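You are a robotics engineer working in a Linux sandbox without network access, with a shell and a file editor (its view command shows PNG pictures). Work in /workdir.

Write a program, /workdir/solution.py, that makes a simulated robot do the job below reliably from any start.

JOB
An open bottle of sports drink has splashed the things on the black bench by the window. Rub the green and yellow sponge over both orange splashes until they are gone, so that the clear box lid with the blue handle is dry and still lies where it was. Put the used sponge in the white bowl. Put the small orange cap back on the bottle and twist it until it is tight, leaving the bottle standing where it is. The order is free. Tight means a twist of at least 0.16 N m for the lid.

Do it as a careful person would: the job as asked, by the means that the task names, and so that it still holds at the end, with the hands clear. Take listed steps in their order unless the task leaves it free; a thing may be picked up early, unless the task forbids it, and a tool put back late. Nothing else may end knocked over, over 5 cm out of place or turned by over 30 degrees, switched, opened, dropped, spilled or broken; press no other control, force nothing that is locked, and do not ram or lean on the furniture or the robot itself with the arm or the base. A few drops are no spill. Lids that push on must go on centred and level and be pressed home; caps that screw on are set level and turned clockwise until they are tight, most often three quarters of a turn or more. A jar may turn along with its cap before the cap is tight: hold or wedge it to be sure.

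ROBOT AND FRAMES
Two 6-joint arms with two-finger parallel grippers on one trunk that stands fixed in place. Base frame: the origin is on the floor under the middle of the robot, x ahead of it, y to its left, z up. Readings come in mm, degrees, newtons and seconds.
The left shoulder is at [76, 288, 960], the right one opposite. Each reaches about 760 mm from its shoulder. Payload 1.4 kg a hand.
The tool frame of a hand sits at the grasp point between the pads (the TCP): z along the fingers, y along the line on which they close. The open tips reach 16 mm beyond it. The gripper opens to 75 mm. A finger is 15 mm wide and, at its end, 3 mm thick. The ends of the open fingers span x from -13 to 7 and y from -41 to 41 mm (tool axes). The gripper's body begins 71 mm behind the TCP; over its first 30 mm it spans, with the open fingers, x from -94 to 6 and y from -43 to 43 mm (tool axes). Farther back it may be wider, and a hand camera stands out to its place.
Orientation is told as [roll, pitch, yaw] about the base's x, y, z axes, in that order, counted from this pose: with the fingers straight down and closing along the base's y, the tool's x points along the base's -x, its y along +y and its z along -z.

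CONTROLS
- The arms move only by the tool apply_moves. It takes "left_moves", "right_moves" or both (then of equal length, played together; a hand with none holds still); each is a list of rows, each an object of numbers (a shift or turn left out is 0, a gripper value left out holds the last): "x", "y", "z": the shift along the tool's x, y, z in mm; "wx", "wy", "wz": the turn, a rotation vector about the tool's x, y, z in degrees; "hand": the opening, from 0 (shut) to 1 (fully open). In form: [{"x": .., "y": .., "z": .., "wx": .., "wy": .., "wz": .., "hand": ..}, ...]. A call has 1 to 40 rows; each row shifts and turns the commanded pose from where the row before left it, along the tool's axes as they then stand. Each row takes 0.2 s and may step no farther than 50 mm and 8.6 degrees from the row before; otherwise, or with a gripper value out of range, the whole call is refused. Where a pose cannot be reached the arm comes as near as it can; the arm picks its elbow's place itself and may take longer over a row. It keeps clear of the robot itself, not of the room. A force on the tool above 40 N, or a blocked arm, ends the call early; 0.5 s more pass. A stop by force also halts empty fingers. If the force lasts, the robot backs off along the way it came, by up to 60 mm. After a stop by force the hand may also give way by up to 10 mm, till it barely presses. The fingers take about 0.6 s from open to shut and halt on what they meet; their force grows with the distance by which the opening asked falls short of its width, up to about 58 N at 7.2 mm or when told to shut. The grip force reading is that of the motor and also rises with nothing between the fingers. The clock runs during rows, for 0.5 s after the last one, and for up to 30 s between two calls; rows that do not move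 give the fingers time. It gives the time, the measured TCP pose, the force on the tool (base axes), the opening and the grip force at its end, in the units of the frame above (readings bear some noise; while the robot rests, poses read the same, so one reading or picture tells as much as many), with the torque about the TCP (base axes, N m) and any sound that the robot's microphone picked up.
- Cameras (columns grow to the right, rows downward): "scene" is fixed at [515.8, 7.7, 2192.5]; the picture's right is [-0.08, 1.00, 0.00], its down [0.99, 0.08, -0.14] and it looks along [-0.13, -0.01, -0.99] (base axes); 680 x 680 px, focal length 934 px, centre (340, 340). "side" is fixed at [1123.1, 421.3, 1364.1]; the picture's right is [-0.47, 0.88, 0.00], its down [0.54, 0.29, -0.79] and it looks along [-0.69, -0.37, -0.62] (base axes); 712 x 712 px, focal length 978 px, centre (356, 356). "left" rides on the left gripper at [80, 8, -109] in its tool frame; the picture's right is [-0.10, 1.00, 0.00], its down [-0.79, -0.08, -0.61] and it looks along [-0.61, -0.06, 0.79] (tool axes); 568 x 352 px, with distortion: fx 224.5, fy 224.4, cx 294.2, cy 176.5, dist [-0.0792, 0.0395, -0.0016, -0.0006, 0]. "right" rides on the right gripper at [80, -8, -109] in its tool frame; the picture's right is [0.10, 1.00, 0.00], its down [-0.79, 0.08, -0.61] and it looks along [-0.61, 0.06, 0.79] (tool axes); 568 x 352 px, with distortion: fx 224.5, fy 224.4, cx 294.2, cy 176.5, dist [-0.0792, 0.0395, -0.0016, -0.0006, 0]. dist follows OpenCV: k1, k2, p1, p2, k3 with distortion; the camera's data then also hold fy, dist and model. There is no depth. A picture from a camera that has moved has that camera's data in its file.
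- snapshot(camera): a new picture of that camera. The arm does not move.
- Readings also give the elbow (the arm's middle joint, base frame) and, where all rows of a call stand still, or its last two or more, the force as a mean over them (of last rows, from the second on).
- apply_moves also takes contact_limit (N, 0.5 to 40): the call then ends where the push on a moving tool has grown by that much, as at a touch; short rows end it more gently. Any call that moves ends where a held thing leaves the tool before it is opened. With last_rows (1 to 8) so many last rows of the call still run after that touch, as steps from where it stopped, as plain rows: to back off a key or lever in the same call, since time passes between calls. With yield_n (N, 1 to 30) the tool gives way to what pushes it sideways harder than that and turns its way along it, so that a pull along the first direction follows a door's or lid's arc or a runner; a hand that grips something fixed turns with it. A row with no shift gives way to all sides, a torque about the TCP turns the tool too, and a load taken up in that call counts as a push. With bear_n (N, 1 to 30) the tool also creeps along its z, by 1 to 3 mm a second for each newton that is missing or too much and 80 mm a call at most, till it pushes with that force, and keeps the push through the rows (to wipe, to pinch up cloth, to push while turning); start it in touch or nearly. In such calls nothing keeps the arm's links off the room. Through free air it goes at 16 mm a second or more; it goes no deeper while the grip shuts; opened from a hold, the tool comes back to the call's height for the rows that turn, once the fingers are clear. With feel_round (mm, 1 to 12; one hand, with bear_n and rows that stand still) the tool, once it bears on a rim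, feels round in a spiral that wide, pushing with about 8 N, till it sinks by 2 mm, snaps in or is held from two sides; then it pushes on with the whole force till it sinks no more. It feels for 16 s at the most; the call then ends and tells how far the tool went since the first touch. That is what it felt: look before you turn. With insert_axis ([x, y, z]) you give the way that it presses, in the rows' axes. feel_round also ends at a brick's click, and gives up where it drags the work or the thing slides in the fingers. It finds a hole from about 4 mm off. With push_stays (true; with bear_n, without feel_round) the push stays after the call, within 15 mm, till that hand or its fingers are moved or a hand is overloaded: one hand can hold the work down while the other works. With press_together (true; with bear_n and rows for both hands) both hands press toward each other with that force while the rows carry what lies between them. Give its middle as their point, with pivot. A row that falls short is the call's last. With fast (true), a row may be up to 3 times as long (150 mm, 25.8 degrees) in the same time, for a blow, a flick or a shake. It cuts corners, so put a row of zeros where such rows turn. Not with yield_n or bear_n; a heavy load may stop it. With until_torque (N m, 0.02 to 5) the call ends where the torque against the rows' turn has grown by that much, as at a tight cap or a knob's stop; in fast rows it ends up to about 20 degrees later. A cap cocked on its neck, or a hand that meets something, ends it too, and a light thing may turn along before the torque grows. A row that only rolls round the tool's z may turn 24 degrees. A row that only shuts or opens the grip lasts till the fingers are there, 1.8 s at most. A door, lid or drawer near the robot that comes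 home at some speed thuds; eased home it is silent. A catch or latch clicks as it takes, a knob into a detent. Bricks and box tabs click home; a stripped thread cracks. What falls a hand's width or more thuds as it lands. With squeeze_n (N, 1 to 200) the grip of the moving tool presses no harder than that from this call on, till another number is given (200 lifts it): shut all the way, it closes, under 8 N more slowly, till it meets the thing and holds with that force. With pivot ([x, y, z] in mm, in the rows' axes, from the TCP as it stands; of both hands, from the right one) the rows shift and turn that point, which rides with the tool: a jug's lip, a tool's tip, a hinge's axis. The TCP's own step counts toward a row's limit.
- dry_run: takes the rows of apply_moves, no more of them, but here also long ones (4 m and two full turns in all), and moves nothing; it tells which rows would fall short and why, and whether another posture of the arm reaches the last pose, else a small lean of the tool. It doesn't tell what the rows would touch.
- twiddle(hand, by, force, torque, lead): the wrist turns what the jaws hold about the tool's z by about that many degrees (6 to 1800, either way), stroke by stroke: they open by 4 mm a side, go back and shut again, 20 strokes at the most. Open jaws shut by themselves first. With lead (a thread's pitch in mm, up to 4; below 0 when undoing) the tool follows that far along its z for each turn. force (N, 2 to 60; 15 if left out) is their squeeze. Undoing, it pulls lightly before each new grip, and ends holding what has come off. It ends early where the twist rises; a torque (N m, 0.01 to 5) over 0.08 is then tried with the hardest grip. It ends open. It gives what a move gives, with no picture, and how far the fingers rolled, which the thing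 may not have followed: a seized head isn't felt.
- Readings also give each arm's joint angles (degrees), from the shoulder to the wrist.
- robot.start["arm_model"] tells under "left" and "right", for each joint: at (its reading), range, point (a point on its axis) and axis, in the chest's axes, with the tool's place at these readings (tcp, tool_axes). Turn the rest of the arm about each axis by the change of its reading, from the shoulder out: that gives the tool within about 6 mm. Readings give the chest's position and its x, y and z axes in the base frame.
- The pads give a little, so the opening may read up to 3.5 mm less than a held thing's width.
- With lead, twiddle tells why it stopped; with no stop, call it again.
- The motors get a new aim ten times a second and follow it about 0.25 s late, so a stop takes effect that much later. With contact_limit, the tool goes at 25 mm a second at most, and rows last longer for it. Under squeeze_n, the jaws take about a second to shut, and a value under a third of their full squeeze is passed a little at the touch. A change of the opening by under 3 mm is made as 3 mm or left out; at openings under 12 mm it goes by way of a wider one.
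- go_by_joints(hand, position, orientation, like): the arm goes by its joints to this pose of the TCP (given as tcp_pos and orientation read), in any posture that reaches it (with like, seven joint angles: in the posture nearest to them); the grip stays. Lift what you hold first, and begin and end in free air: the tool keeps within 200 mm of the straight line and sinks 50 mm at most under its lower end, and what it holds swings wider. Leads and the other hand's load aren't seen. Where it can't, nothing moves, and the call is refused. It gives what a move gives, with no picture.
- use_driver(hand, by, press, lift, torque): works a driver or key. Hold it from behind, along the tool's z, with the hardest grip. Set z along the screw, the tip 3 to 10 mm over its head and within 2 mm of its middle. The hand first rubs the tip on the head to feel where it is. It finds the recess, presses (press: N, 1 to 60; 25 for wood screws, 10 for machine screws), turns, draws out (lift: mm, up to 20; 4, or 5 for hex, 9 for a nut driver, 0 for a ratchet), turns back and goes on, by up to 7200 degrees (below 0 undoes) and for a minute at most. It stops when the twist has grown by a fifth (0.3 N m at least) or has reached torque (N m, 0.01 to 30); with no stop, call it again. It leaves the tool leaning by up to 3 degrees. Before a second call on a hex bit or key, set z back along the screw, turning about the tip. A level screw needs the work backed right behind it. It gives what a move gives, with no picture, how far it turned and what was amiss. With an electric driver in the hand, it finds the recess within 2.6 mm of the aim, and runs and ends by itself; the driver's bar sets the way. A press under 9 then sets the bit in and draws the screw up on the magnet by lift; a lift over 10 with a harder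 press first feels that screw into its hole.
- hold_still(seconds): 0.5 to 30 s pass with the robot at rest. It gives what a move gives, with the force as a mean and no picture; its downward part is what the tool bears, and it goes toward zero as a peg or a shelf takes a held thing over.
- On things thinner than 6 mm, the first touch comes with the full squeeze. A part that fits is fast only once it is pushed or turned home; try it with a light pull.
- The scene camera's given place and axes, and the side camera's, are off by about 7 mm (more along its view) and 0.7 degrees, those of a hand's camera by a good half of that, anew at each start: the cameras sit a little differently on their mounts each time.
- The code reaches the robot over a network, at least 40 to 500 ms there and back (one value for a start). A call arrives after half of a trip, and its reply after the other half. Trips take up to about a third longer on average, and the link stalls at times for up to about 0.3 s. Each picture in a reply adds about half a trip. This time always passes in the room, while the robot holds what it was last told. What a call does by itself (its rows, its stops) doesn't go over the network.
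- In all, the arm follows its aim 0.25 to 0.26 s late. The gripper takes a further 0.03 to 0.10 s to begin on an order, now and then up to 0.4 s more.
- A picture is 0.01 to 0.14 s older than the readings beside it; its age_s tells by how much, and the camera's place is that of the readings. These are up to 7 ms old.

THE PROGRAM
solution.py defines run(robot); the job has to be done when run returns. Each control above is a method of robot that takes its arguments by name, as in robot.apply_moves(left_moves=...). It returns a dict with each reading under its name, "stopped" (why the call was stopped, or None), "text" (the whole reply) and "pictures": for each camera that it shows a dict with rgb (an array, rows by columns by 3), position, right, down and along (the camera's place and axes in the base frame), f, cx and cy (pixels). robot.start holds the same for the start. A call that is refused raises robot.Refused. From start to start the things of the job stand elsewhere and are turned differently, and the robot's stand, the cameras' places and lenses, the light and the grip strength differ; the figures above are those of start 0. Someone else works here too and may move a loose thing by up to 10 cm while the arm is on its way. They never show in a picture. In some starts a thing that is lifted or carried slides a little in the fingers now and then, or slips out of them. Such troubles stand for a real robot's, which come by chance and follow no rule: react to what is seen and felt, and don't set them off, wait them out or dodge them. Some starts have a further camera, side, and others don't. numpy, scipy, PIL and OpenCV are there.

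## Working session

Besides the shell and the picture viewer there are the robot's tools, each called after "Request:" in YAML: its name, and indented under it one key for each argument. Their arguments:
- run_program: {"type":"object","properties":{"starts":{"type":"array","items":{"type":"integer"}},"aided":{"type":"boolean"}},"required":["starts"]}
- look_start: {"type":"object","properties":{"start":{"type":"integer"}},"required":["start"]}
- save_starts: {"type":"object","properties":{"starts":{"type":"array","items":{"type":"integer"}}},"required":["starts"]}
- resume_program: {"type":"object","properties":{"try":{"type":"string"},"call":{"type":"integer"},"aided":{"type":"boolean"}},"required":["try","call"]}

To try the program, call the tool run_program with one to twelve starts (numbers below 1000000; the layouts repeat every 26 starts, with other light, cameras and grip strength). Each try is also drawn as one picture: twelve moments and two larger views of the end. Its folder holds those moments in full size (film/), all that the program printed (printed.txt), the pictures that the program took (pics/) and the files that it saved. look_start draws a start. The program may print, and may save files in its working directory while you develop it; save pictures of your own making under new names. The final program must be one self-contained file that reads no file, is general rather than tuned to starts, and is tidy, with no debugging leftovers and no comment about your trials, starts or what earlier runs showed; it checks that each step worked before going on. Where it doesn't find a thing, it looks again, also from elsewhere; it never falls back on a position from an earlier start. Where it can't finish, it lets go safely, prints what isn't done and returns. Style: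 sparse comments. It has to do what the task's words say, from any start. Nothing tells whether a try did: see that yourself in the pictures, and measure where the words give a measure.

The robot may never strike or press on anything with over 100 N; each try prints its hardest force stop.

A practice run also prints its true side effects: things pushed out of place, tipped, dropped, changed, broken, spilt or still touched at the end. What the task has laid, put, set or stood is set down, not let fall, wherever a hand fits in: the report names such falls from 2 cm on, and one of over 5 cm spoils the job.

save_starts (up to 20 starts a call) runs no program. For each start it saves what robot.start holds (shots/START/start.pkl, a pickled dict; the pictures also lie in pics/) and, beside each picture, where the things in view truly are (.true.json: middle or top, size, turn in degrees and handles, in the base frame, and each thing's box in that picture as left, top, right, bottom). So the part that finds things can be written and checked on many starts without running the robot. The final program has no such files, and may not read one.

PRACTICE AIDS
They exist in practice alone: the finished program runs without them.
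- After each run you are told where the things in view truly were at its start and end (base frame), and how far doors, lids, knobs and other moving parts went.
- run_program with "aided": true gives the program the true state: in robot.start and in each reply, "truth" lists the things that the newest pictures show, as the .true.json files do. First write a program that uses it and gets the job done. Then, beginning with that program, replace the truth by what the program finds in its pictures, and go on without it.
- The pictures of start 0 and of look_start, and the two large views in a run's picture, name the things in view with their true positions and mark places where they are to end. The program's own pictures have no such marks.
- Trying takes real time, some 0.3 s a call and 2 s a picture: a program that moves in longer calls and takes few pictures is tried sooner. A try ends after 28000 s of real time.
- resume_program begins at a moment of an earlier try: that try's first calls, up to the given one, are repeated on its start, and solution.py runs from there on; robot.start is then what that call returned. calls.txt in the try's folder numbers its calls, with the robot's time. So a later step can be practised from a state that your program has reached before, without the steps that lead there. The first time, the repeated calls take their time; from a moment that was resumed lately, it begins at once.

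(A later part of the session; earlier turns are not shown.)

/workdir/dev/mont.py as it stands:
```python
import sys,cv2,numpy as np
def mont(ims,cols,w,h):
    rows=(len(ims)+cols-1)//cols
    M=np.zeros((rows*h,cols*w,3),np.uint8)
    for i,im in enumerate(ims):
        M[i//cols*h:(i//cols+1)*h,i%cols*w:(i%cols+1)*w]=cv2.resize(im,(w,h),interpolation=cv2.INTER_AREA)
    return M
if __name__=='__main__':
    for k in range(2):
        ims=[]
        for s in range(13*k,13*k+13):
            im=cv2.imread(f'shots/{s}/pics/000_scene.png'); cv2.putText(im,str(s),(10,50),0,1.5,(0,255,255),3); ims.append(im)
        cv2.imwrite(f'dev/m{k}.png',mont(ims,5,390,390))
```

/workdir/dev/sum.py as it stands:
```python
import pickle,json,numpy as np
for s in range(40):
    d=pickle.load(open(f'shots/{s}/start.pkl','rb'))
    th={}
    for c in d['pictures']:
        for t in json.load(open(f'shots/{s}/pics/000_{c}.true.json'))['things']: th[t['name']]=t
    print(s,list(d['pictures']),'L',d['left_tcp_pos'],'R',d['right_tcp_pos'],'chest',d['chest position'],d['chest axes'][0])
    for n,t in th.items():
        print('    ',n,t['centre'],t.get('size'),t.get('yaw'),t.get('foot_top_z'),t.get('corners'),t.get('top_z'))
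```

View /workdir/dev/m0.png

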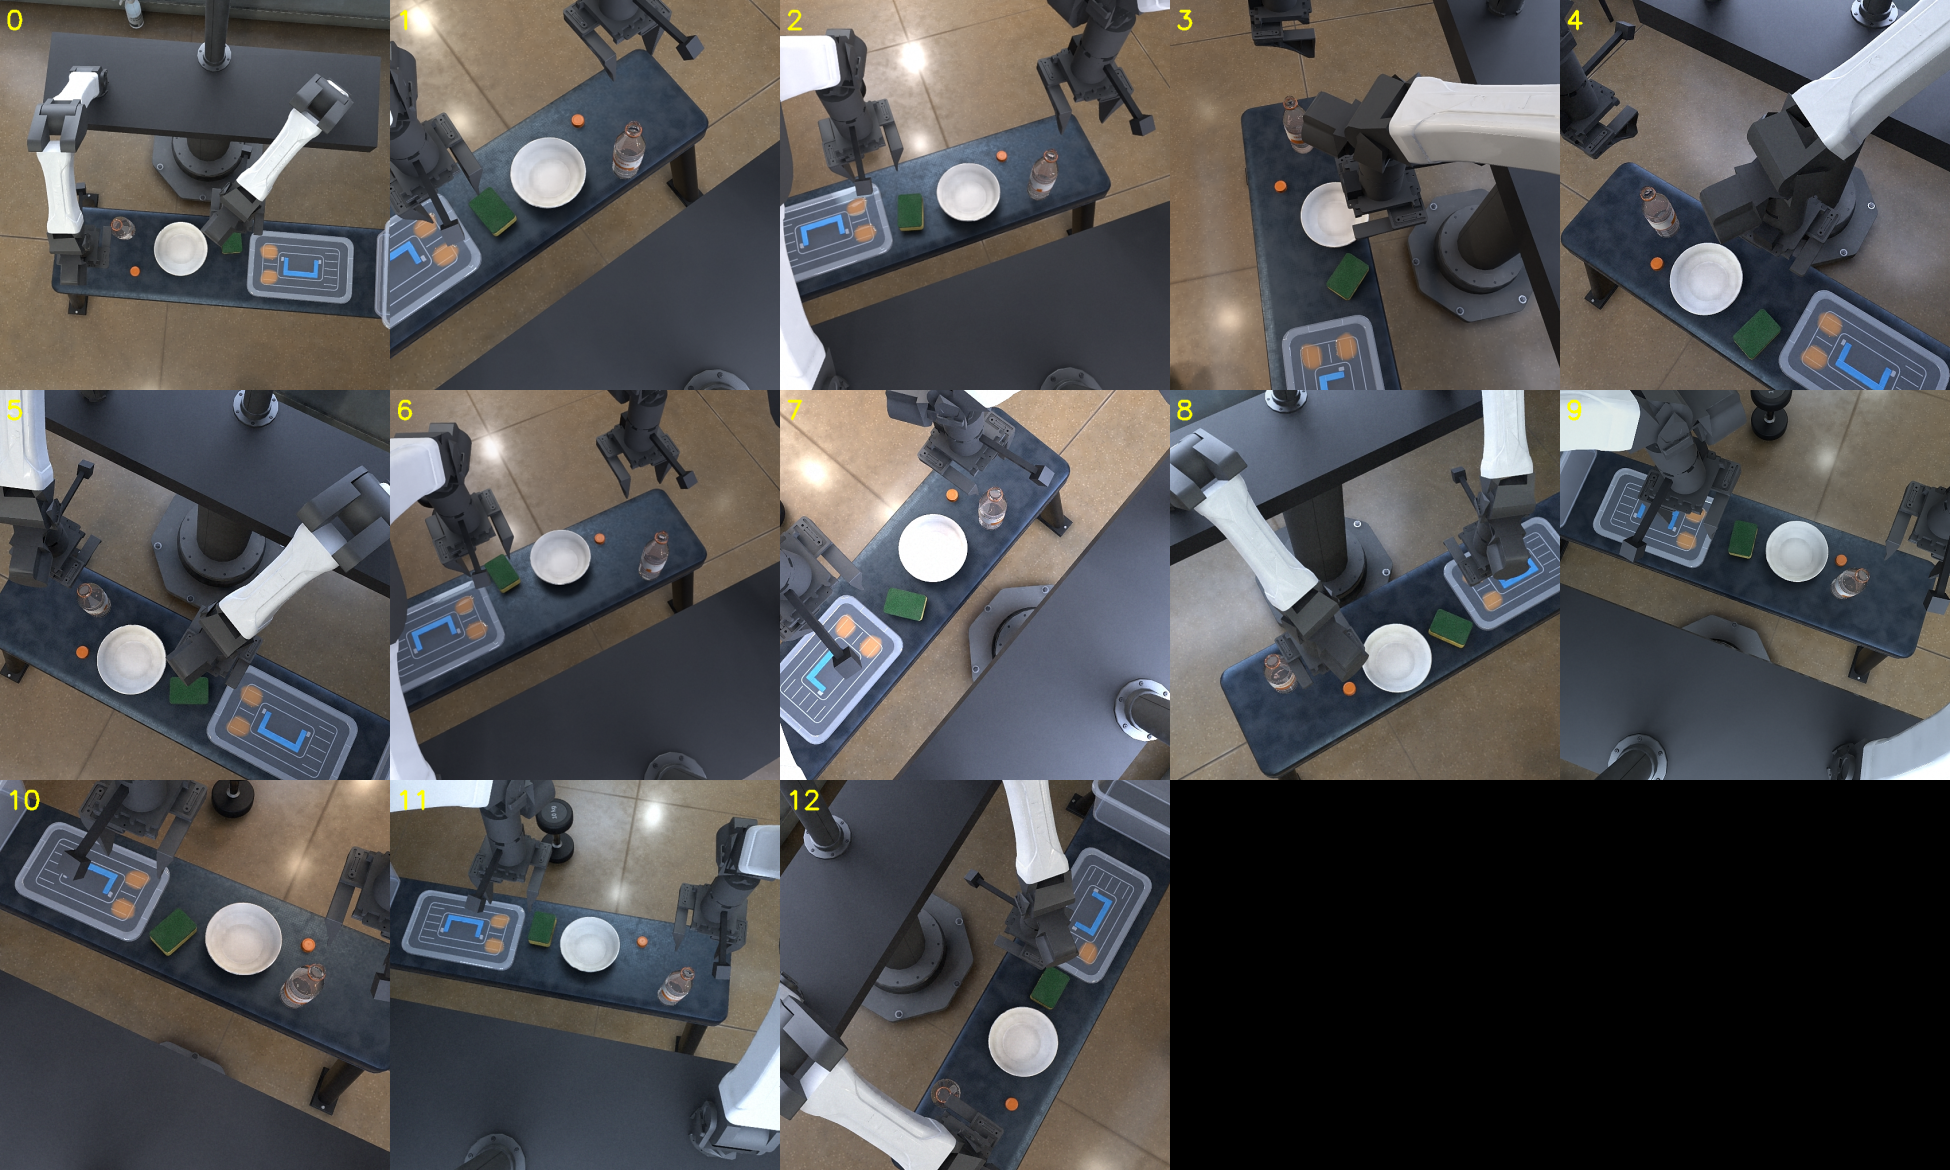

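View /workdir/dev/m1.png

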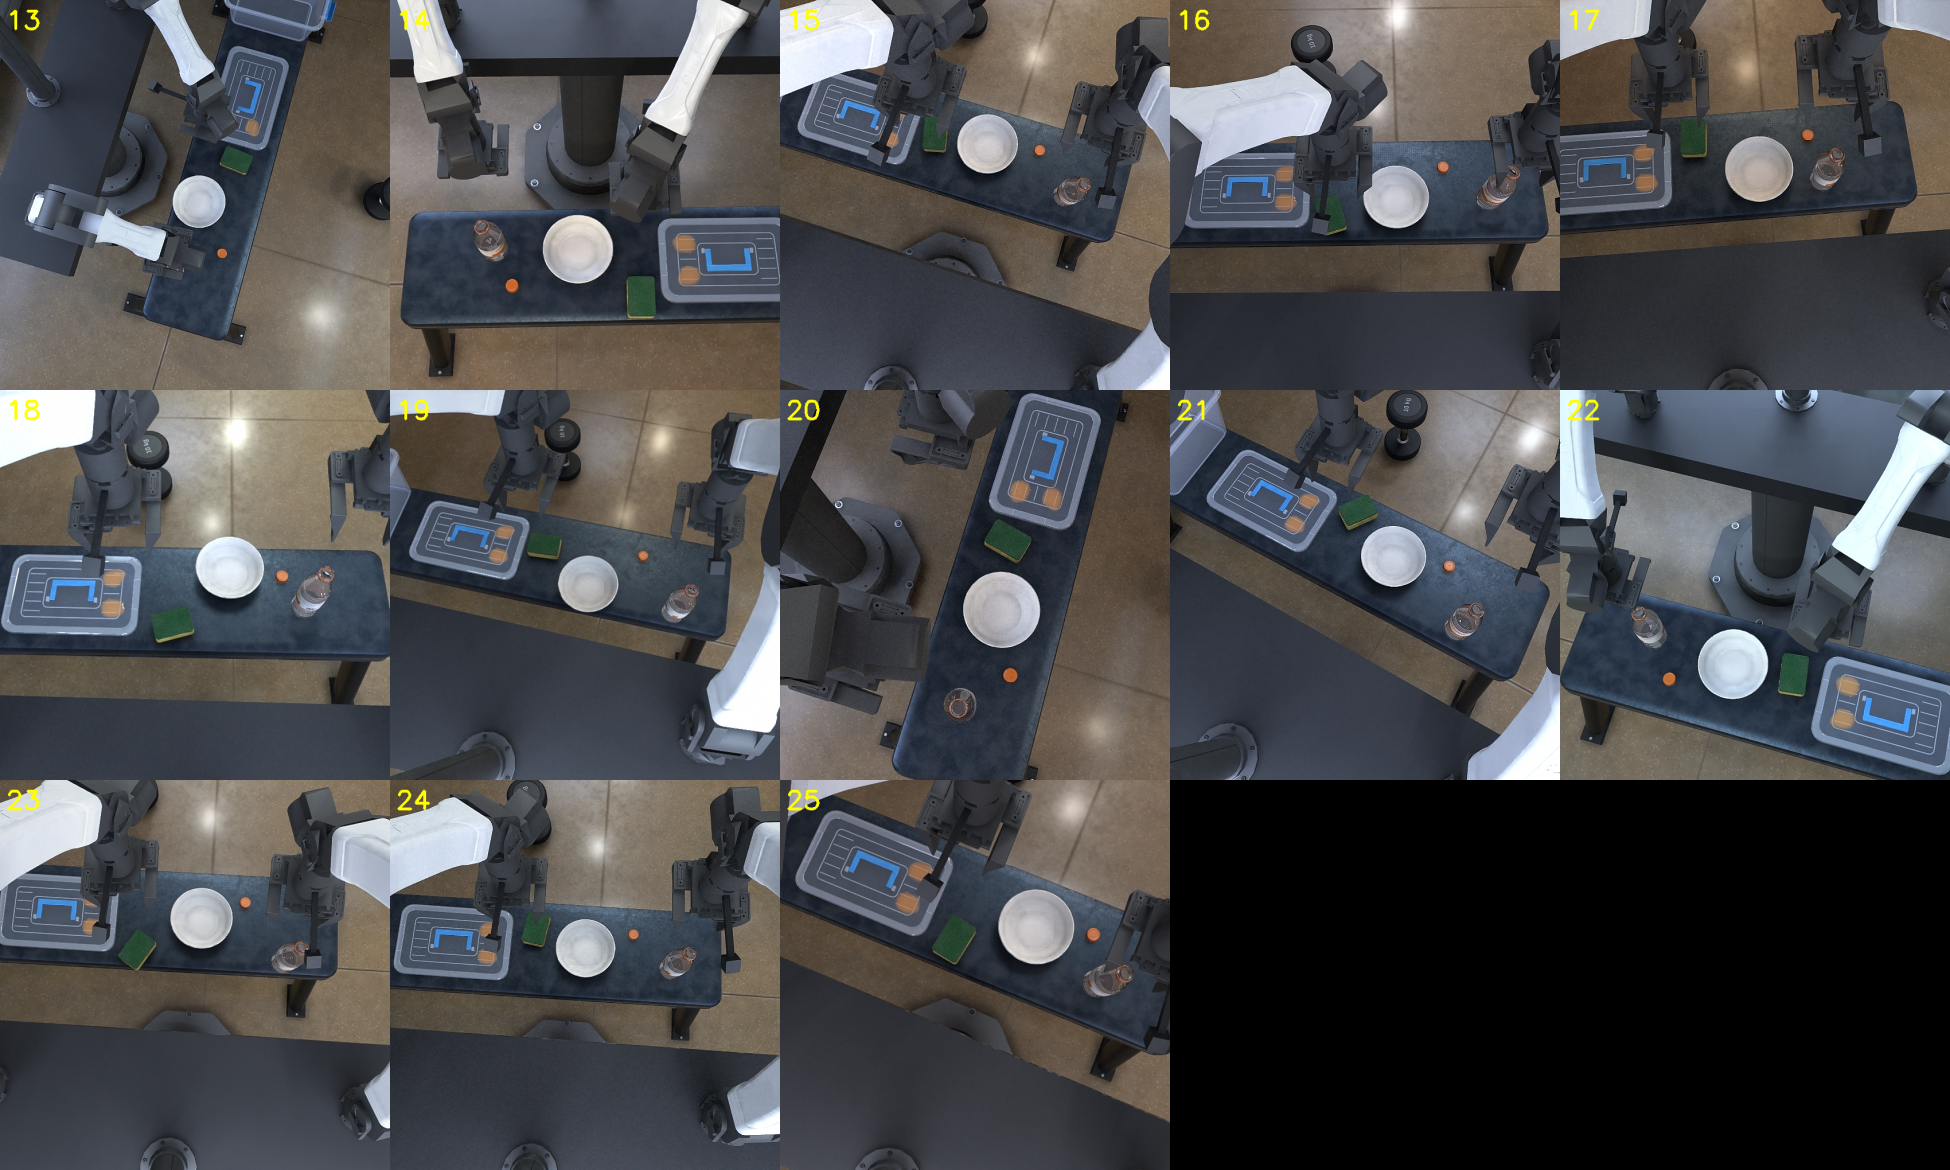

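```bash
cd /workdir; python3 dev/sum.py | cut -c1-150 | grep -v '^ ' | awk '{print $1,$2,$3,$4,$5}' | grep -v side; python3 - <<'E'
import cv2,json,numpy as np,sys
sys.path.insert(0,'dev')
from mont import mont
ims=[]
for s in range(0,12):
    im=cv2.imread(f'shots/{s}/pics/000_side.png'); cv2.putText(im,str(s),(10,50),0,1.5,(0,255,255),3); ims.append(im)
cv2.imwrite('dev/m0.png',mont(ims,4,480,480))
ims=[]
for s in range(0,24):
    for c in ['side']:
        im=cv2.imread(f'shots/{s}/pics/000_{c}.png')
        for t in json.load(open(f'shots/{s}/pics/000_{c}.true.json'))['things']:
            if 'bottle' in t['name']:
                l,u,r,b=t['box']; cx,cy=(l+r)//2,(u+b)//2; h=max(r-l,b-u)//2+8
                p=cv2.copyMakeBorder(im,200,200,200,200,0)
                ims.append(p[cy-h+200:cy+h+200,cx-h+200:cx+h+200])
cv2.imwrite('dev/m1.png',mont([cv2.resize(i,(380,380),interpolation=cv2.INTER_CUBIC) for i in ims[:15]],5,380,380))
E
```

```text
(no output)
```

View /workdir/dev/m0.png

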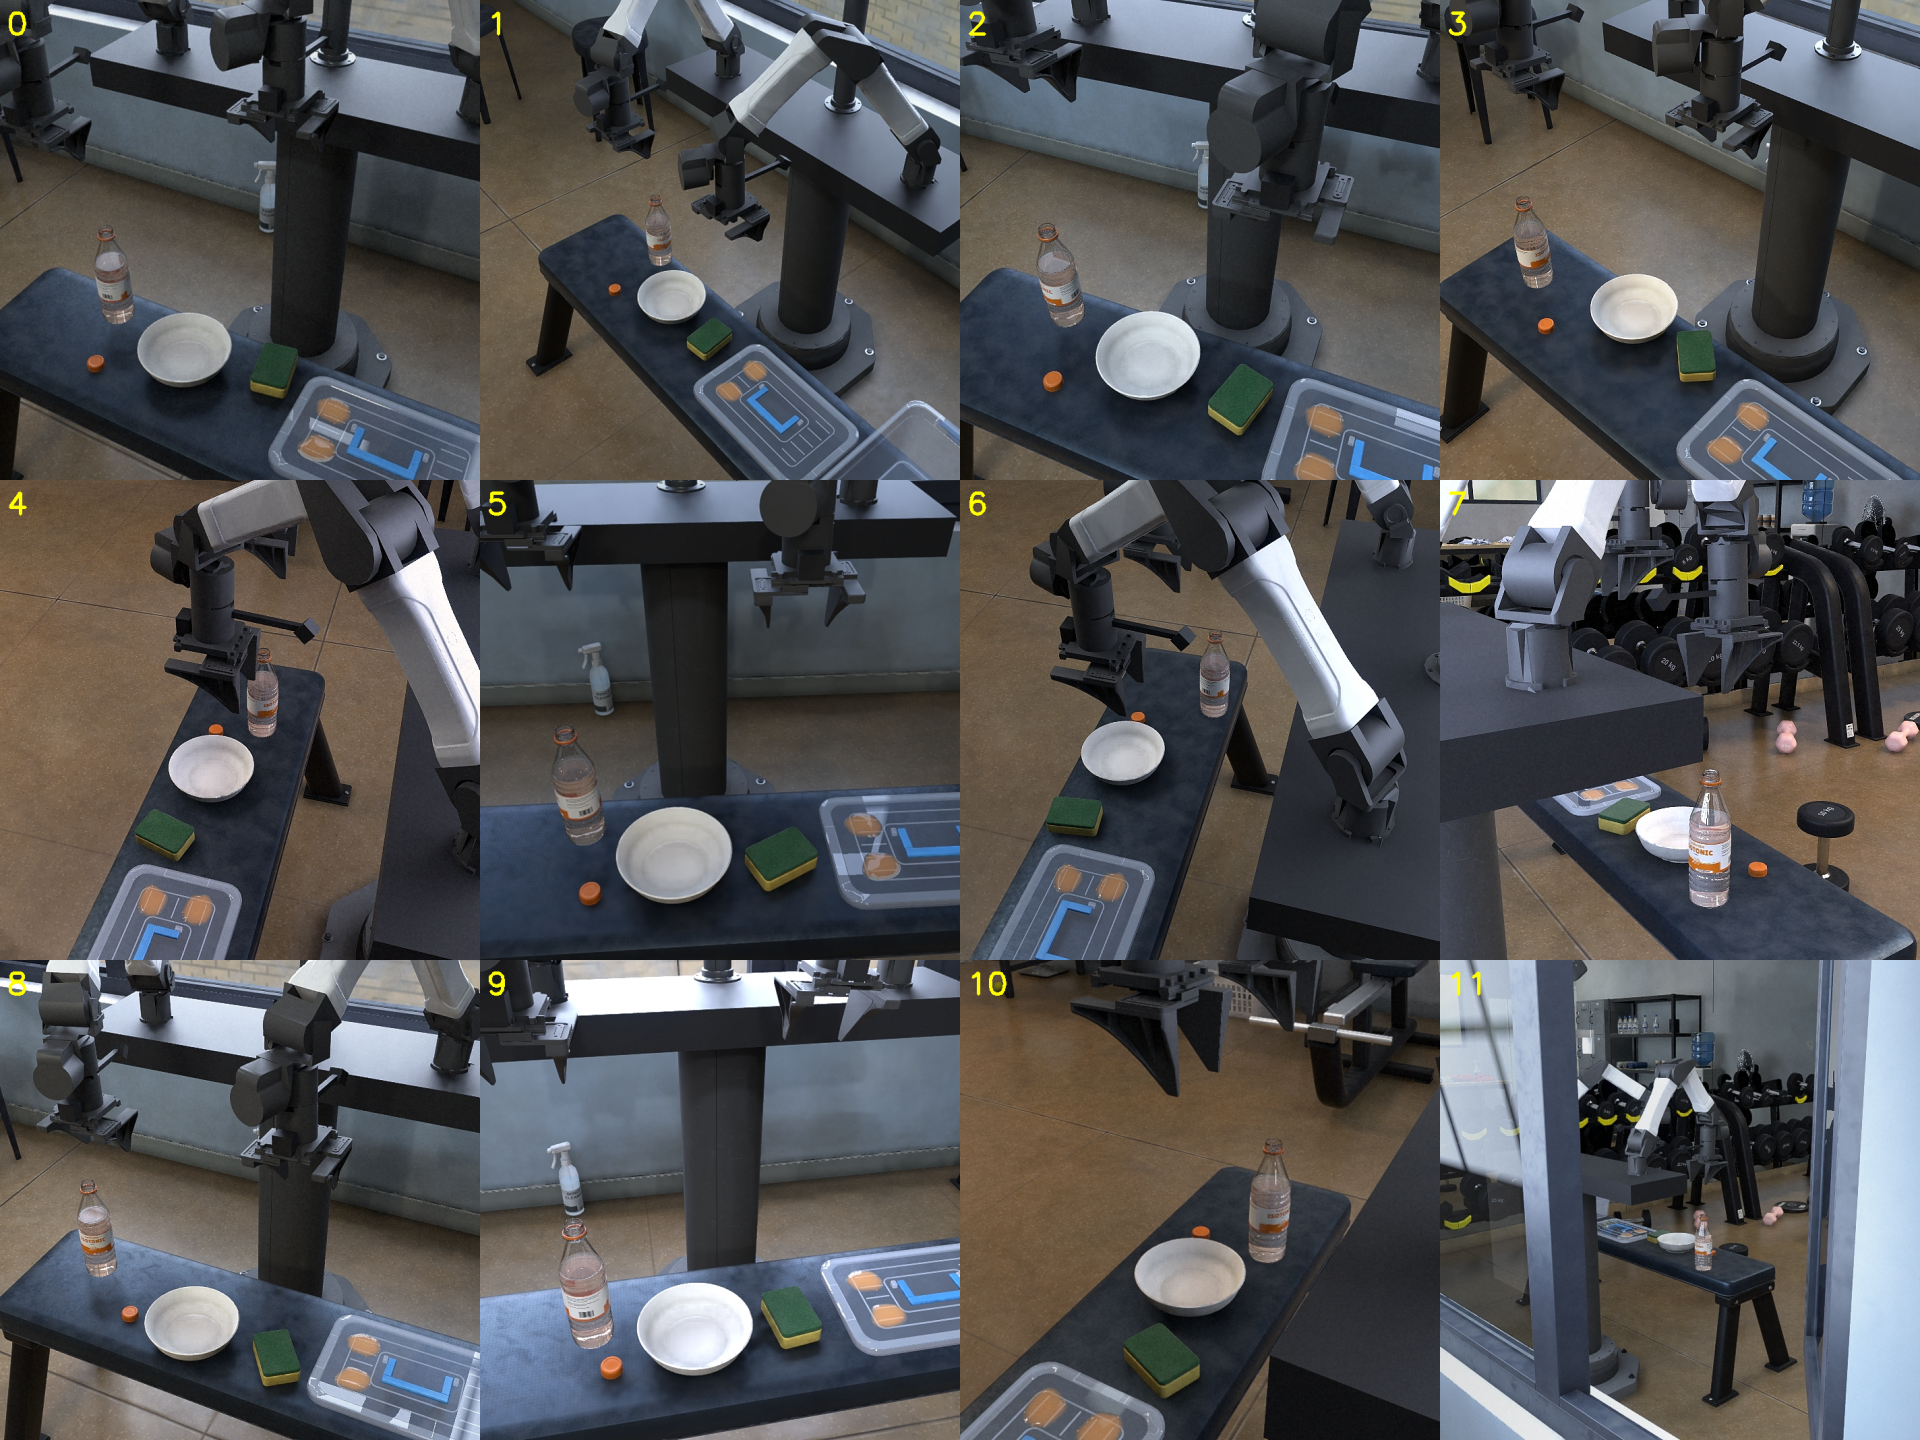

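View /workdir/dev/m1.png

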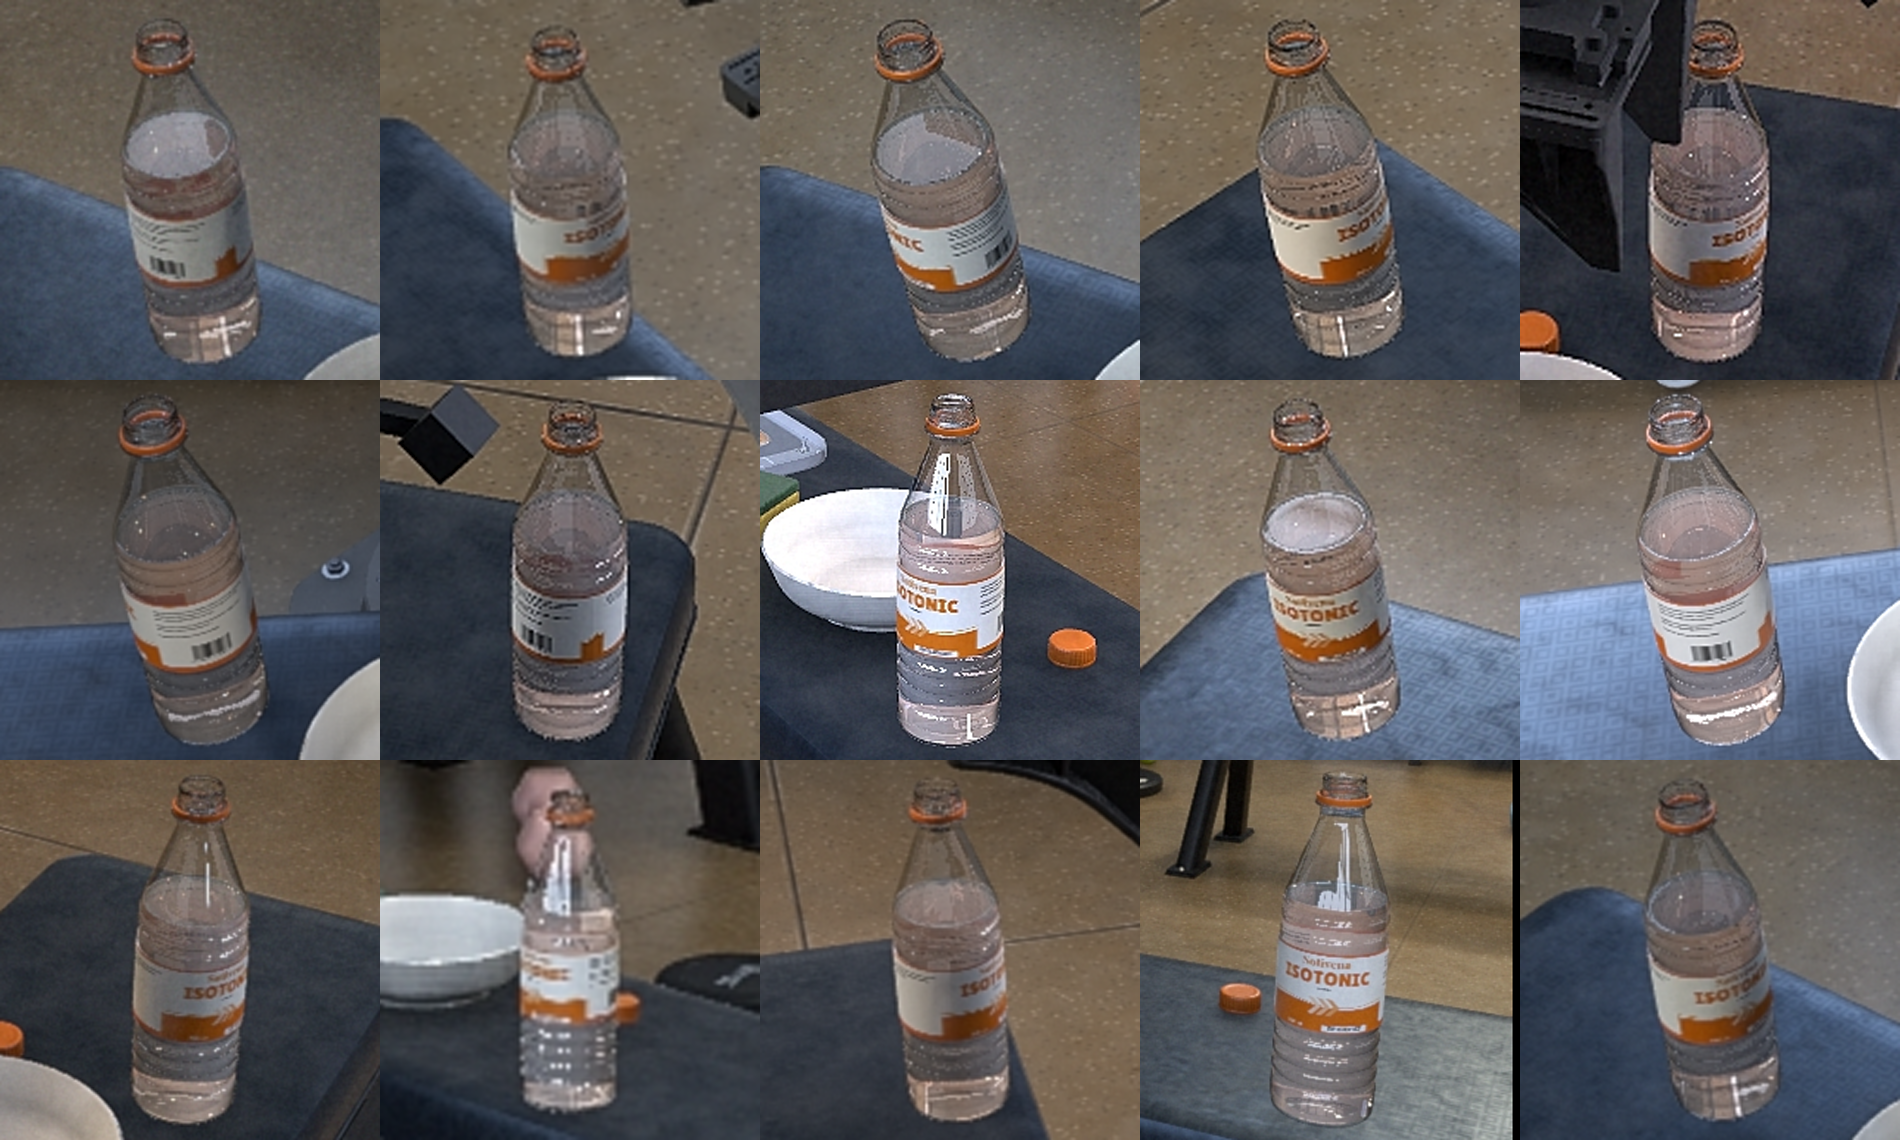

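```bash
cd /workdir; cat > dev/kin.py <<'E'
import numpy as np
from scipy.spatial.transform import Rotation as Rot
DOWN=np.diag([-1.,1,-1])
def ori2R(o): return Rot.from_euler('xyz',o,degrees=True).as_matrix()@DOWN
def R2ori(R): return Rot.from_matrix(R@DOWN).as_euler('xyz',degrees=True)
BASE={'left':np.array([60.,300,960]),'right':np.array([60.,-300,960])}
def ik(hand,p,R):
    x,y,z=R.T
    W=p-166.4*z-44*x-BASE[hand]
    az=np.arctan2(W[1],W[0]); r=np.array([np.cos(az),np.sin(az),0]); n=np.array([-r[1],r[0],0])
    u=z-(z@n)*n; u/=np.linalg.norm(u)
    J=W-73.9*u-20*r
    d=np.linalg.norm(J)
    c=(d*d-264**2-252.2**2)/(2*264*252.2)
    bend=np.degrees(np.arccos(np.clip(c,-1,1)))
    up=np.degrees(np.arctan2(J[2],J@r)+np.arctan2(252.2*np.sin(np.radians(bend)),264+252.2*np.clip(c,-1,1)))
    q2=90-up;q3=bend+13.7
    pitch=np.degrees(np.arctan2(u@r,u[2]))%360
    q4=pitch-q2-q3
    q5=np.degrees(np.arcsin(z@n))
    a5=np.cross(n,u)
    q6=np.degrees(np.arctan2(x@np.cross(z,a5),x@a5))
    return d,np.array([np.degrees(az),q2,q3,q4,q5,q6])
E
cat > dev/t1.py <<'E'
import sys; sys.path.insert(0,'dev')
from kin import *
import pickle,json
for s in range(3):
    d=pickle.load(open(f'shots/{s}/start.pkl','rb'))
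    for h in('left','right'):
        print(h,np.round(ik(h,np.array(d[h+'_tcp_pos']),ori2R(d[h+'_orientation']))[1],1),d[h+'_joint angles'])
        print(np.round(ori2R(d[h+'_orientation']).T-np.array(d['arm_model'][h]['tool_axes']),3).max())
def pose(yaw,tilt): return Rot.from_euler('ZY',[yaw,-tilt],degrees=True).as_matrix()@DOWN
for s in range(26):
    d=pickle.load(open(f'shots/{s}/start.pkl','rb'))
    th={}
    for c in d['pictures']:
        for t in json.load(open(f'shots/{s}/pics/000_{c}.true.json'))['things']: th[t['name']]=t
    def best(h,p,yaws,lim=505):
        for t in range(0,90,2):
            for y in yaws:
                dd,q=ik(h,np.array(p,float),pose(y,t))
                if dd<lim and abs(q[5])<110 and abs(q[3])<85: return (t,round(y),round(q[5]))
    c=np.array(th['sponge']['corners'])[:,:2]; e=[c[1]-c[0],c[2]-c[1]]; e=max(e,key=np.linalg.norm); a=np.degrees(np.arctan2(e[1],e[0]))
    sp=th['sponge']['centre']; b=th['plastic bowl']['centre']; bo=th['orange sports drink bottle']['centre']
    Y=sorted(range(-180,180,10),key=abs)
    print(s,'sponge',sp[:2],best('left',sp[:2]+[462],[(a+180)%360-180,a%360-180]),'bowl L',b[:2],best('left',b[:2]+[475],Y),'R',best('right',b[:2]+[475],Y),
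      'cap',th.get('lid',{}).get('centre'),best('right',th['lid']['centre'][:2]+[457],Y) if 'lid' in th else None,'bottle L',bo[:2],best('left',bo[:2]+[580],Y,514))
E
python3 dev/t1.py
```

```text
left [-35.3  25.1  94.1  60.3   0.3 -35.2] [35.3, 25.2, 0.0, 94.0, 60.3, 90.4, 35.2]
-0.0
right [ 2.8 38.  88.2 53.5  0.4  2.8] [2.8, 38.0, 0.0, 88.2, 53.5, 89.6, 2.8]
0.0
left [-26.2  38.1  96.8  44.7   0.3 -25.9] [26.2, 38.1, 0.0, 96.9, 44.6, 90.3, 25.9]
0.0
right [11.2 34.2 96.6 48.9  0.3 11.2] [11.2, 34.2, 0.0, 96.7, 48.8, 89.7, 11.2]
0.0
left [-18.8  39.4  93.7  46.5   0.3 -18.7] [18.8, 39.4, 0.0, 93.8, 46.5, 90.3, 18.7]
-0.0
right [ 16.8  19.1 108.4  52.5   0.3  16.8] [16.8, 19.1, 0.0, 108.5, 52.5, 89.7, 16.8]
0.0
0 sponge [398.0, 100.0] (0, 10, -36) bowl L [446.0, -58.0] (28, -30, -12) R (0, -60, 87) cap [530.0, -200.0, 447.0] (18, 0, 12) bottle L [400.0, -244.0] (46, -50, -6)
1 sponge [452.0, 90.0] (8, 6, -32) bowl L [448.0, -61.0] (28, -40, -3) R (0, -60, 86) cap [530.0, -200.0, 447.0] (18, 0, 12) bottle L [367.0, -222.0] (34, -50, -9)
2 sponge [447.0, 146.0] (2, -16, -6) bowl L [441.0, -18.0] (20, -10, -29) R (0, 150, -108) cap None None bottle L [397.0, -209.0] (36, -50, -6)
3 sponge [448.0, 71.0] (0, -135, 98) bowl L [451.0, -83.0] (34, -30, -13) R (0, -50, 74) cap [580.0, -200.0, 447.0] (32, 0, 10) bottle L [503.0, -317.0] None
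4 sponge [538.0, 97.0] (28, -14, -8) bowl L [498.0, -68.0] (44, -30, -9) R (20, 0, 27) cap [530.0, -200.0, 447.0] (18, 0, 12) bottle L [437.0, -240.0] (54, -50, -4)
5 sponge [491.0, 133.0] (12, -64, 41) bowl L [489.0, -27.0] (32, -20, -16) R (22, 20, 12) cap [530.0, -150.0, 447.0] (22, 0, 17) bottle L [407.0, -173.0] (30, -30, -23)
6 sponge [553.0, 101.0] (36, 8, -29) bowl L [513.0, -65.0] (50, -30, -7) R (22, 30, -2) cap [530.0, -200.0, 447.0] (18, 0, 12) bottle L [375.0, -280.0] (54, -60, -1)
7 sponge [384.0, 141.0] (0, 27, -48) bowl L [420.0, -10.0] (0, 70, -106) R (0, -60, 93) cap [480.0, -150.0, 447.0] (0, -70, 84) bottle L [365.0, -169.0] (22, -40, -16)
8 sponge [473.0, 145.0] (6, 35, -53) bowl L [476.0, -17.0] (26, -30, -7) R (22, 10, 24) cap [480.0, -150.0, 447.0] (0, -70, 84) bottle L [386.0, -278.0] (56, -60, 0)
9 sponge [439.0, 28.0] (14, 8, -42) bowl L [452.0, -124.0] (46, -50, 2) R (0, -30, 50) cap [480.0, -250.0, 447.0] (0, -50, 52) bottle L [406.0, -277.0] (64, -60, 1)
10 sponge [427.0, 144.0] (0, -22, -1) bowl L [470.0, -10.0] (24, -20, -17) R (20, 30, 5) cap [530.0, -150.0, 447.0] (22, 0, 17) bottle L [408.0, -163.0] (28, -30, -22)
11 sponge [510.0, 99.0] (22, -1, -22) bowl L [478.0, -50.0] (34, -30, -9) R (16, 30, 1) cap [530.0, -200.0, 447.0] (18, 0, 12) bottle L [381.0, -296.0] None
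12 sponge [470.0, 50.0] (22, -90, 59) bowl L [477.0, -106.0] (50, -40, -3) R (0, -70, 89) cap [530.0, -250.0, 447.0] (16, 0, 6) bottle L [379.0, -306.0] None
13 sponge [490.0, 57.0] (22, -6, -23) bowl L [411.0, -113.0] (32, -40, -9) R (0, 0, 25) cap [530.0, -250.0, 447.0] (16, 0, 6) bottle L [395.0, -341.0] None
14 sponge [563.0, 111.0] (36, 0, -19) bowl L [448.0, -39.0] (24, -30, -11) R (0, -70, 99) cap [530.0, -200.0, 447.0] (18, 0, 12) bottle L [439.0, -245.0] (58, -50, -3)
15 sponge [482.0, 151.0] (8, 14, -32) bowl L [494.0, -2.0] (28, -20, -14) R (28, 20, 14) cap [530.0, -150.0, 447.0] (22, 0, 17) bottle L [425.0, -253.0] (56, -50, -4)
16 sponge [395.0, 55.0] (0, 16, -48) bowl L [435.0, -116.0] (38, -50, 2) R (0, 0, 24) cap [530.0, -250.0, 447.0] (16, 0, 6) bottle L [437.0, -364.0] None
17 sponge [491.0, 99.0] (16, -3, -21) bowl L [388.0, -64.0] (18, -20, -27) R (0, 0, 32) cap [480.0, -200.0, 447.0] (0, -60, 68) bottle L [358.0, -225.0] (34, -50, -10)
18 sponge [392.0, 75.0] (0, -74, 36) bowl L [537.0, -63.0] None R (30, 10, 16) cap None None bottle L [450.0, -250.0] (66, -50, -2)
19 sponge [492.0, 99.0] (22, -86, 62) bowl L [394.0, -59.0] (18, -20, -26) R (0, 0, 33) cap [530.0, -200.0, 447.0] (18, 0, 12) bottle L [373.0, -312.0] None
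20 sponge [488.0, 95.0] (16, -14, -11) bowl L [519.0, -69.0] (56, -40, 1) R (24, 10, 16) cap None None bottle L [493.0, -288.0] None
21 sponge [548.0, 141.0] (26, -35, 16) bowl L [470.0, -10.0] (24, -20, -17) R (20, 30, 5) cap [530.0, -150.0, 447.0] (22, 0, 17) bottle L [386.0, -240.0] (42, -50, -8)
22 sponge [440.0, 142.0] (0, 7, -27) bowl L [458.0, -6.0] (20, -30, -7) R (18, 30, 6) cap [530.0, -150.0, 447.0] (22, 0, 17) bottle L [438.0, -221.0] (48, -40, -11)
23 sponge [372.0, 144.0] (0, -32, 5) bowl L [467.0, -28.0] (26, -30, -9) R (18, 0, 33) cap [530.0, -150.0, 447.0] (22, 0, 17) bottle L [365.0, -261.0] (46, -50, -9)
24 sponge [474.0, 90.0] (14, -9, -17) bowl L [420.0, -60.0] (22, -40, -5) R (0, -20, 49) cap [480.0, -200.0, 447.0] (0, -60, 68) bottle L [384.0, -312.0] None
25 sponge [342.0, 92.0] (0, -8, -25) bowl L [437.0, -69.0] (28, -30, -14) R (0, -40, 66) cap [480.0, -200.0, 447.0] (0, -60, 68) bottle L [376.0, -247.0] (42, -60, 0)
```

```bash
cd /workdir; cat > dev/base.py <<'E'
import numpy as np, cv2, pickle, time
from scipy.spatial.transform import Rotation as Rot
DOWN=np.diag([-1.,1,-1])
def ori2R(o): return Rot.from_euler('xyz',o,degrees=True).as_matrix()@DOWN
def R2ori(R): return Rot.from_matrix(R@DOWN).as_euler('xyz',degrees=True)
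def pose(yaw,tilt): return Rot.from_euler('ZY',[yaw,-tilt],degrees=True).as_matrix()@DOWN
def rows_between(p0,R0,p1,R1,step=30,turn=7):
    w=Rot.from_matrix(R0.T@R1).as_rotvec(degrees=True)
    n=int(max(1,np.ceil(np.linalg.norm(p1-p0)/step),np.ceil(np.linalg.norm(w)/turn)))
    rows=[];R=R0
    for i in range(n):
        d=R.T@(p1-p0)/n
        rows.append(dict(x=float(d[0]),y=float(d[1]),z=float(d[2]),wx=float(w[0]/n),wy=float(w[1]/n),wz=float(w[2]/n)))
        R=R@Rot.from_rotvec(w/n,degrees=True).as_matrix()
    return rows
class Bot:
    def __init__(s,robot):
        s.robot=robot; s.r=robot.start; s.log=[]; s.truth={}; s.note(s.r,'start')
    def note(s,r,tag):
        for t in r.get('truth',[]) or []: s.truth[t['name']]=t
        s.log.append((tag,{k:v for k,v in r.items()}))
        return r
    def P(s,h): return np.array(s.r[h+'_tcp_pos']),ori2R(s.r[h+'_orientation'])
    def show(s,h,tag=''):
        r=s.r
        print(tag,'t',r['time'],h,r[h+'_tcp_pos'],r[h+'_orientation'],'F',r[h+'_contact_force'],'T',r[h+'_wrist_torque'],'op',r[h+'_opening'],r[h+'_grasp_force'],'stop',r['stopped'],list(r.get('pictures',{})))
    def rows(s,h,rows,tag='',**k):
        s.r=s.note(s.robot.apply_moves(**{h+'_moves':rows},**k),tag); s.show(h,tag); return s.r
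    def go(s,h,p,R,tag='',step=30,hand=None,**k):
        p0,R0=s.P(h); rows=rows_between(p0,R0,np.array(p,float),R,step)
        if hand is not None: rows[0]['hand']=hand
        return s.rows(h,rows,tag+f' ->{np.round(p,1)} {np.round(R2ori(R),1)}',**k)
    def snap(s,c,tag=''):
        r=s.note(s.robot.snapshot(camera=c),tag); return r
    def save(s): pickle.dump(s.log,open('log.pkl','wb'))
E
cat > dev/e1.py <<'E'
def run(robot):
    b=Bot(robot)
    print(robot.start.get('truth'))
    r=b.rows('right',[dict(x=0)],'zero'); print(r['text']); print(r.keys())
    r=b.rows('right',[dict(x=0)],'zero')
    r=b.rows('right',[dict(z=30)],'z30')
    r=b.rows('right',[dict(x=0)],'zero')
    r=b.rows('right',[dict(z=-30)],'z-30')
    for i in range(4): b.rows('right',[dict(z=2)],'z2')
    for i in range(4): b.rows('right',[dict(z=-2)],'z-2')
    for i in range(4): b.rows('right',[dict(y=2)],'y2')
    for i in range(4): b.rows('right',[dict(y=-2)],'y-2')
    for i in range(4): b.rows('right',[dict(x=2)],'x2')
    for i in range(4): b.rows('right',[dict(x=-2)],'x-2')
    r=b.snap('right'); print(r.keys(), r['text'])
    print(robot.dry_run(right_moves=[dict(z=380,x=-100)]))
    b.go('right',[540,-200,700],pose(0,20),'a'); b.snap('right')
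    b.go('right',[540,-200,560],pose(0,20),'b'); b.snap('right')
    b.go('right',[530,-200,500],pose(0,20),'c'); b.snap('right')
    b.go('left',[450,220,620],pose(0,10),'d'); b.snap('left')
    b.go('left',[450,220,520],pose(0,10),'e'); b.snap('left')
    b.snap('scene')
    print(robot.hold_still(seconds=1)['text'])
    b.save()
E
cat dev/base.py dev/e1.py > solution.py
```

```text
(no output)
```

Request:
run_program:
  starts: [0]
  aided: true

```text
start 0: the program ran to its end; ended at 37 s after 43 calls; force stops 0; side effects: sports drink is still touched; picture: runs/003_start0/film.png
truly, at the start (base frame, mm): sponge middle [398.0, 100.0, 456.0]; plastic bowl middle [446.0, -58.0, 463.0], turned 85.0 degrees; orange sports drink bottle middle [400.0, -244.0, 546.0], turned -19.0 degrees; lid middle [530.0, -200.0, 447.0], turned 90.0 degrees
truly, at the end (base frame, mm): sponge middle [398.0, 100.0, 456.0]; plastic bowl middle [446.0, -58.0, 463.0], turned 85.0 degrees; orange sports drink bottle middle [401.0, -244.0, 546.0], turned -21.0 degrees; lid middle [530.0, -200.0, 447.0], turned 90.0 degrees; bench box carry handle middle [483.0, 330.0, 458.0], turned to -0.0 degrees (shut 0.0, open 92.0); box lid middle [470.0, 330.0, 447.0], turned 90.0 degrees; window bench middle [472.0, 187.0, 220.0], turned 90.0 degrees; storage box middle [470.0, 650.0, 520.0], turned -180.0 degrees
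truly, parts that move: bench box carry handle turns from 0 (shut) to 92 (open) degrees: -0 at the start, -0 to -0 on the way, -0 at the end
ose from here; it does with the tool turned by [0.0, -30.0, 0.0] degrees about the base axes)', 'right hand would fall short': 'row 1 (row 1: the arm is stretched; short by 74.0 mm and 0.0 degrees; no clear posture reaches the last pose from here; it does with the tool turned by [0.0, -30.0, 0.0] degrees about the base axes)', 'truth': [{'name': 'sponge', 'centre': [398.0, 100.0, 456.0], 'corners': [[349.0, 122.0, 457.0], [359.0, 63.0, 443.0], [447.0, 78.0, 443.0], [437.0, 137.0, 443.0]], 'top_z': 472.0}, {'name': 'plastic bowl', 'centre': [446.0, -58.0, 463.0], 'size': [170.0, 166.0, 47.0], 'yaw': 85.0, 'tilt': 0, 'foot_top_z': [440.0, 487.0]}, {'name': 'orange sports drink bottle', 'centre': [400.0, -244.0, 546.0], 'size': [64.0, 64.0, 213.0], 'yaw': -19.0, 'tilt': 0, 'foot_top_z': [440.0, 653.0]}, {'name': 'lid', 'centre': [530.0, -200.0, 447.0], 'size': [32.0, 32.0, 13.0], 'yaw': 90.0, 'tilt': 0, 'foot_top_z': [440.0, 453.0]}], 'pictures': {}}
a ->[ 540 -200  700] [  0. -20.   0.] t 27.1 right [537.7, -202.8, 699.5] [0.3, -19.3, -0.1] F [-7.0, -2.5, 4.0] T [0.02, 0.04, 0.08] op 75.1 0.1 stop None []
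b ->[ 540 -200  560] [  0. -20.   0.] t 29.0 right [542.2, -200.1, 561.6] [0.0, -20.0, 0.2] F [-4.1, -0.9, 4.7] T [0.0, 0.11, 0.0] op 75.1 0.0 stop None []
c ->[ 530 -200  500] [  0. -20.   0.] t 30.6 right [538.0, -198.3, 505.4] [0.4, -20.9, -0.5] F [4.1, 1.0, -0.6] T [-0.06, 0.18, -0.03] op 75.1 0.1 stop None []
d ->[450 220 620] [  0. -10.   0.] t 33.6 left [450.4, 218.9, 623.9] [0.0, -9.9, 0.0] F [-5.2, 0.2, 3.9] T [-0.01, 0.01, 0.05] op 75.1 0.0 stop None []
e ->[450 220 520] [  0. -10.   0.] t 35.2 left [449.7, 221.0, 519.6] [0.0, -10.0, 0.0] F [-3.5, 1.3, 4.4] T [0.0, 0.08, 0.03] op 75.1 0.1 stop None []
time: 37.3
left_tcp_pos: [449.8, 221.1, 519.7]
left_orientation: [0.0, -10.0, 0.0]
left_contact_force: [-2.3, 0.3, 3.4]
left_mean force: [-2.95, 0.08, 3.36]
left_wrist_torque: [0.01, 0.04, 0.02]
left_opening: 75.1
left_grasp_force: 0.0
left_joint angles: [11.1, 84.0, 0.0, 82.3, 3.9, 91.9, 10.9]
left_elbow: [337.0, 246.3, 987.9]
right_tcp_pos: [537.6, -198.0, 504.9]
right_orientation: [0.4, -20.9, -0.5]
right_contact_force: [1.0, -0.2, 2.9]
right_mean force: [0.63, 0.08, 2.15]
right_wrist_torque: [-0.04, 0.15, -0.06]
right_opening: 75.1
right_grasp_force: 0.0
right_joint angles: [12.4, 94.5, 0.0, 59.5, 5.4, 94.1, 12.0]
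right_elbow: [336.9, -239.2, 938.9]
chest position: [0.2, 0.1, 960.2]
chest axes: [[1.0, 0.0, 0.0], [0.0, 1.0, 0.0], [0.0, 0.0, 1.0]]
```

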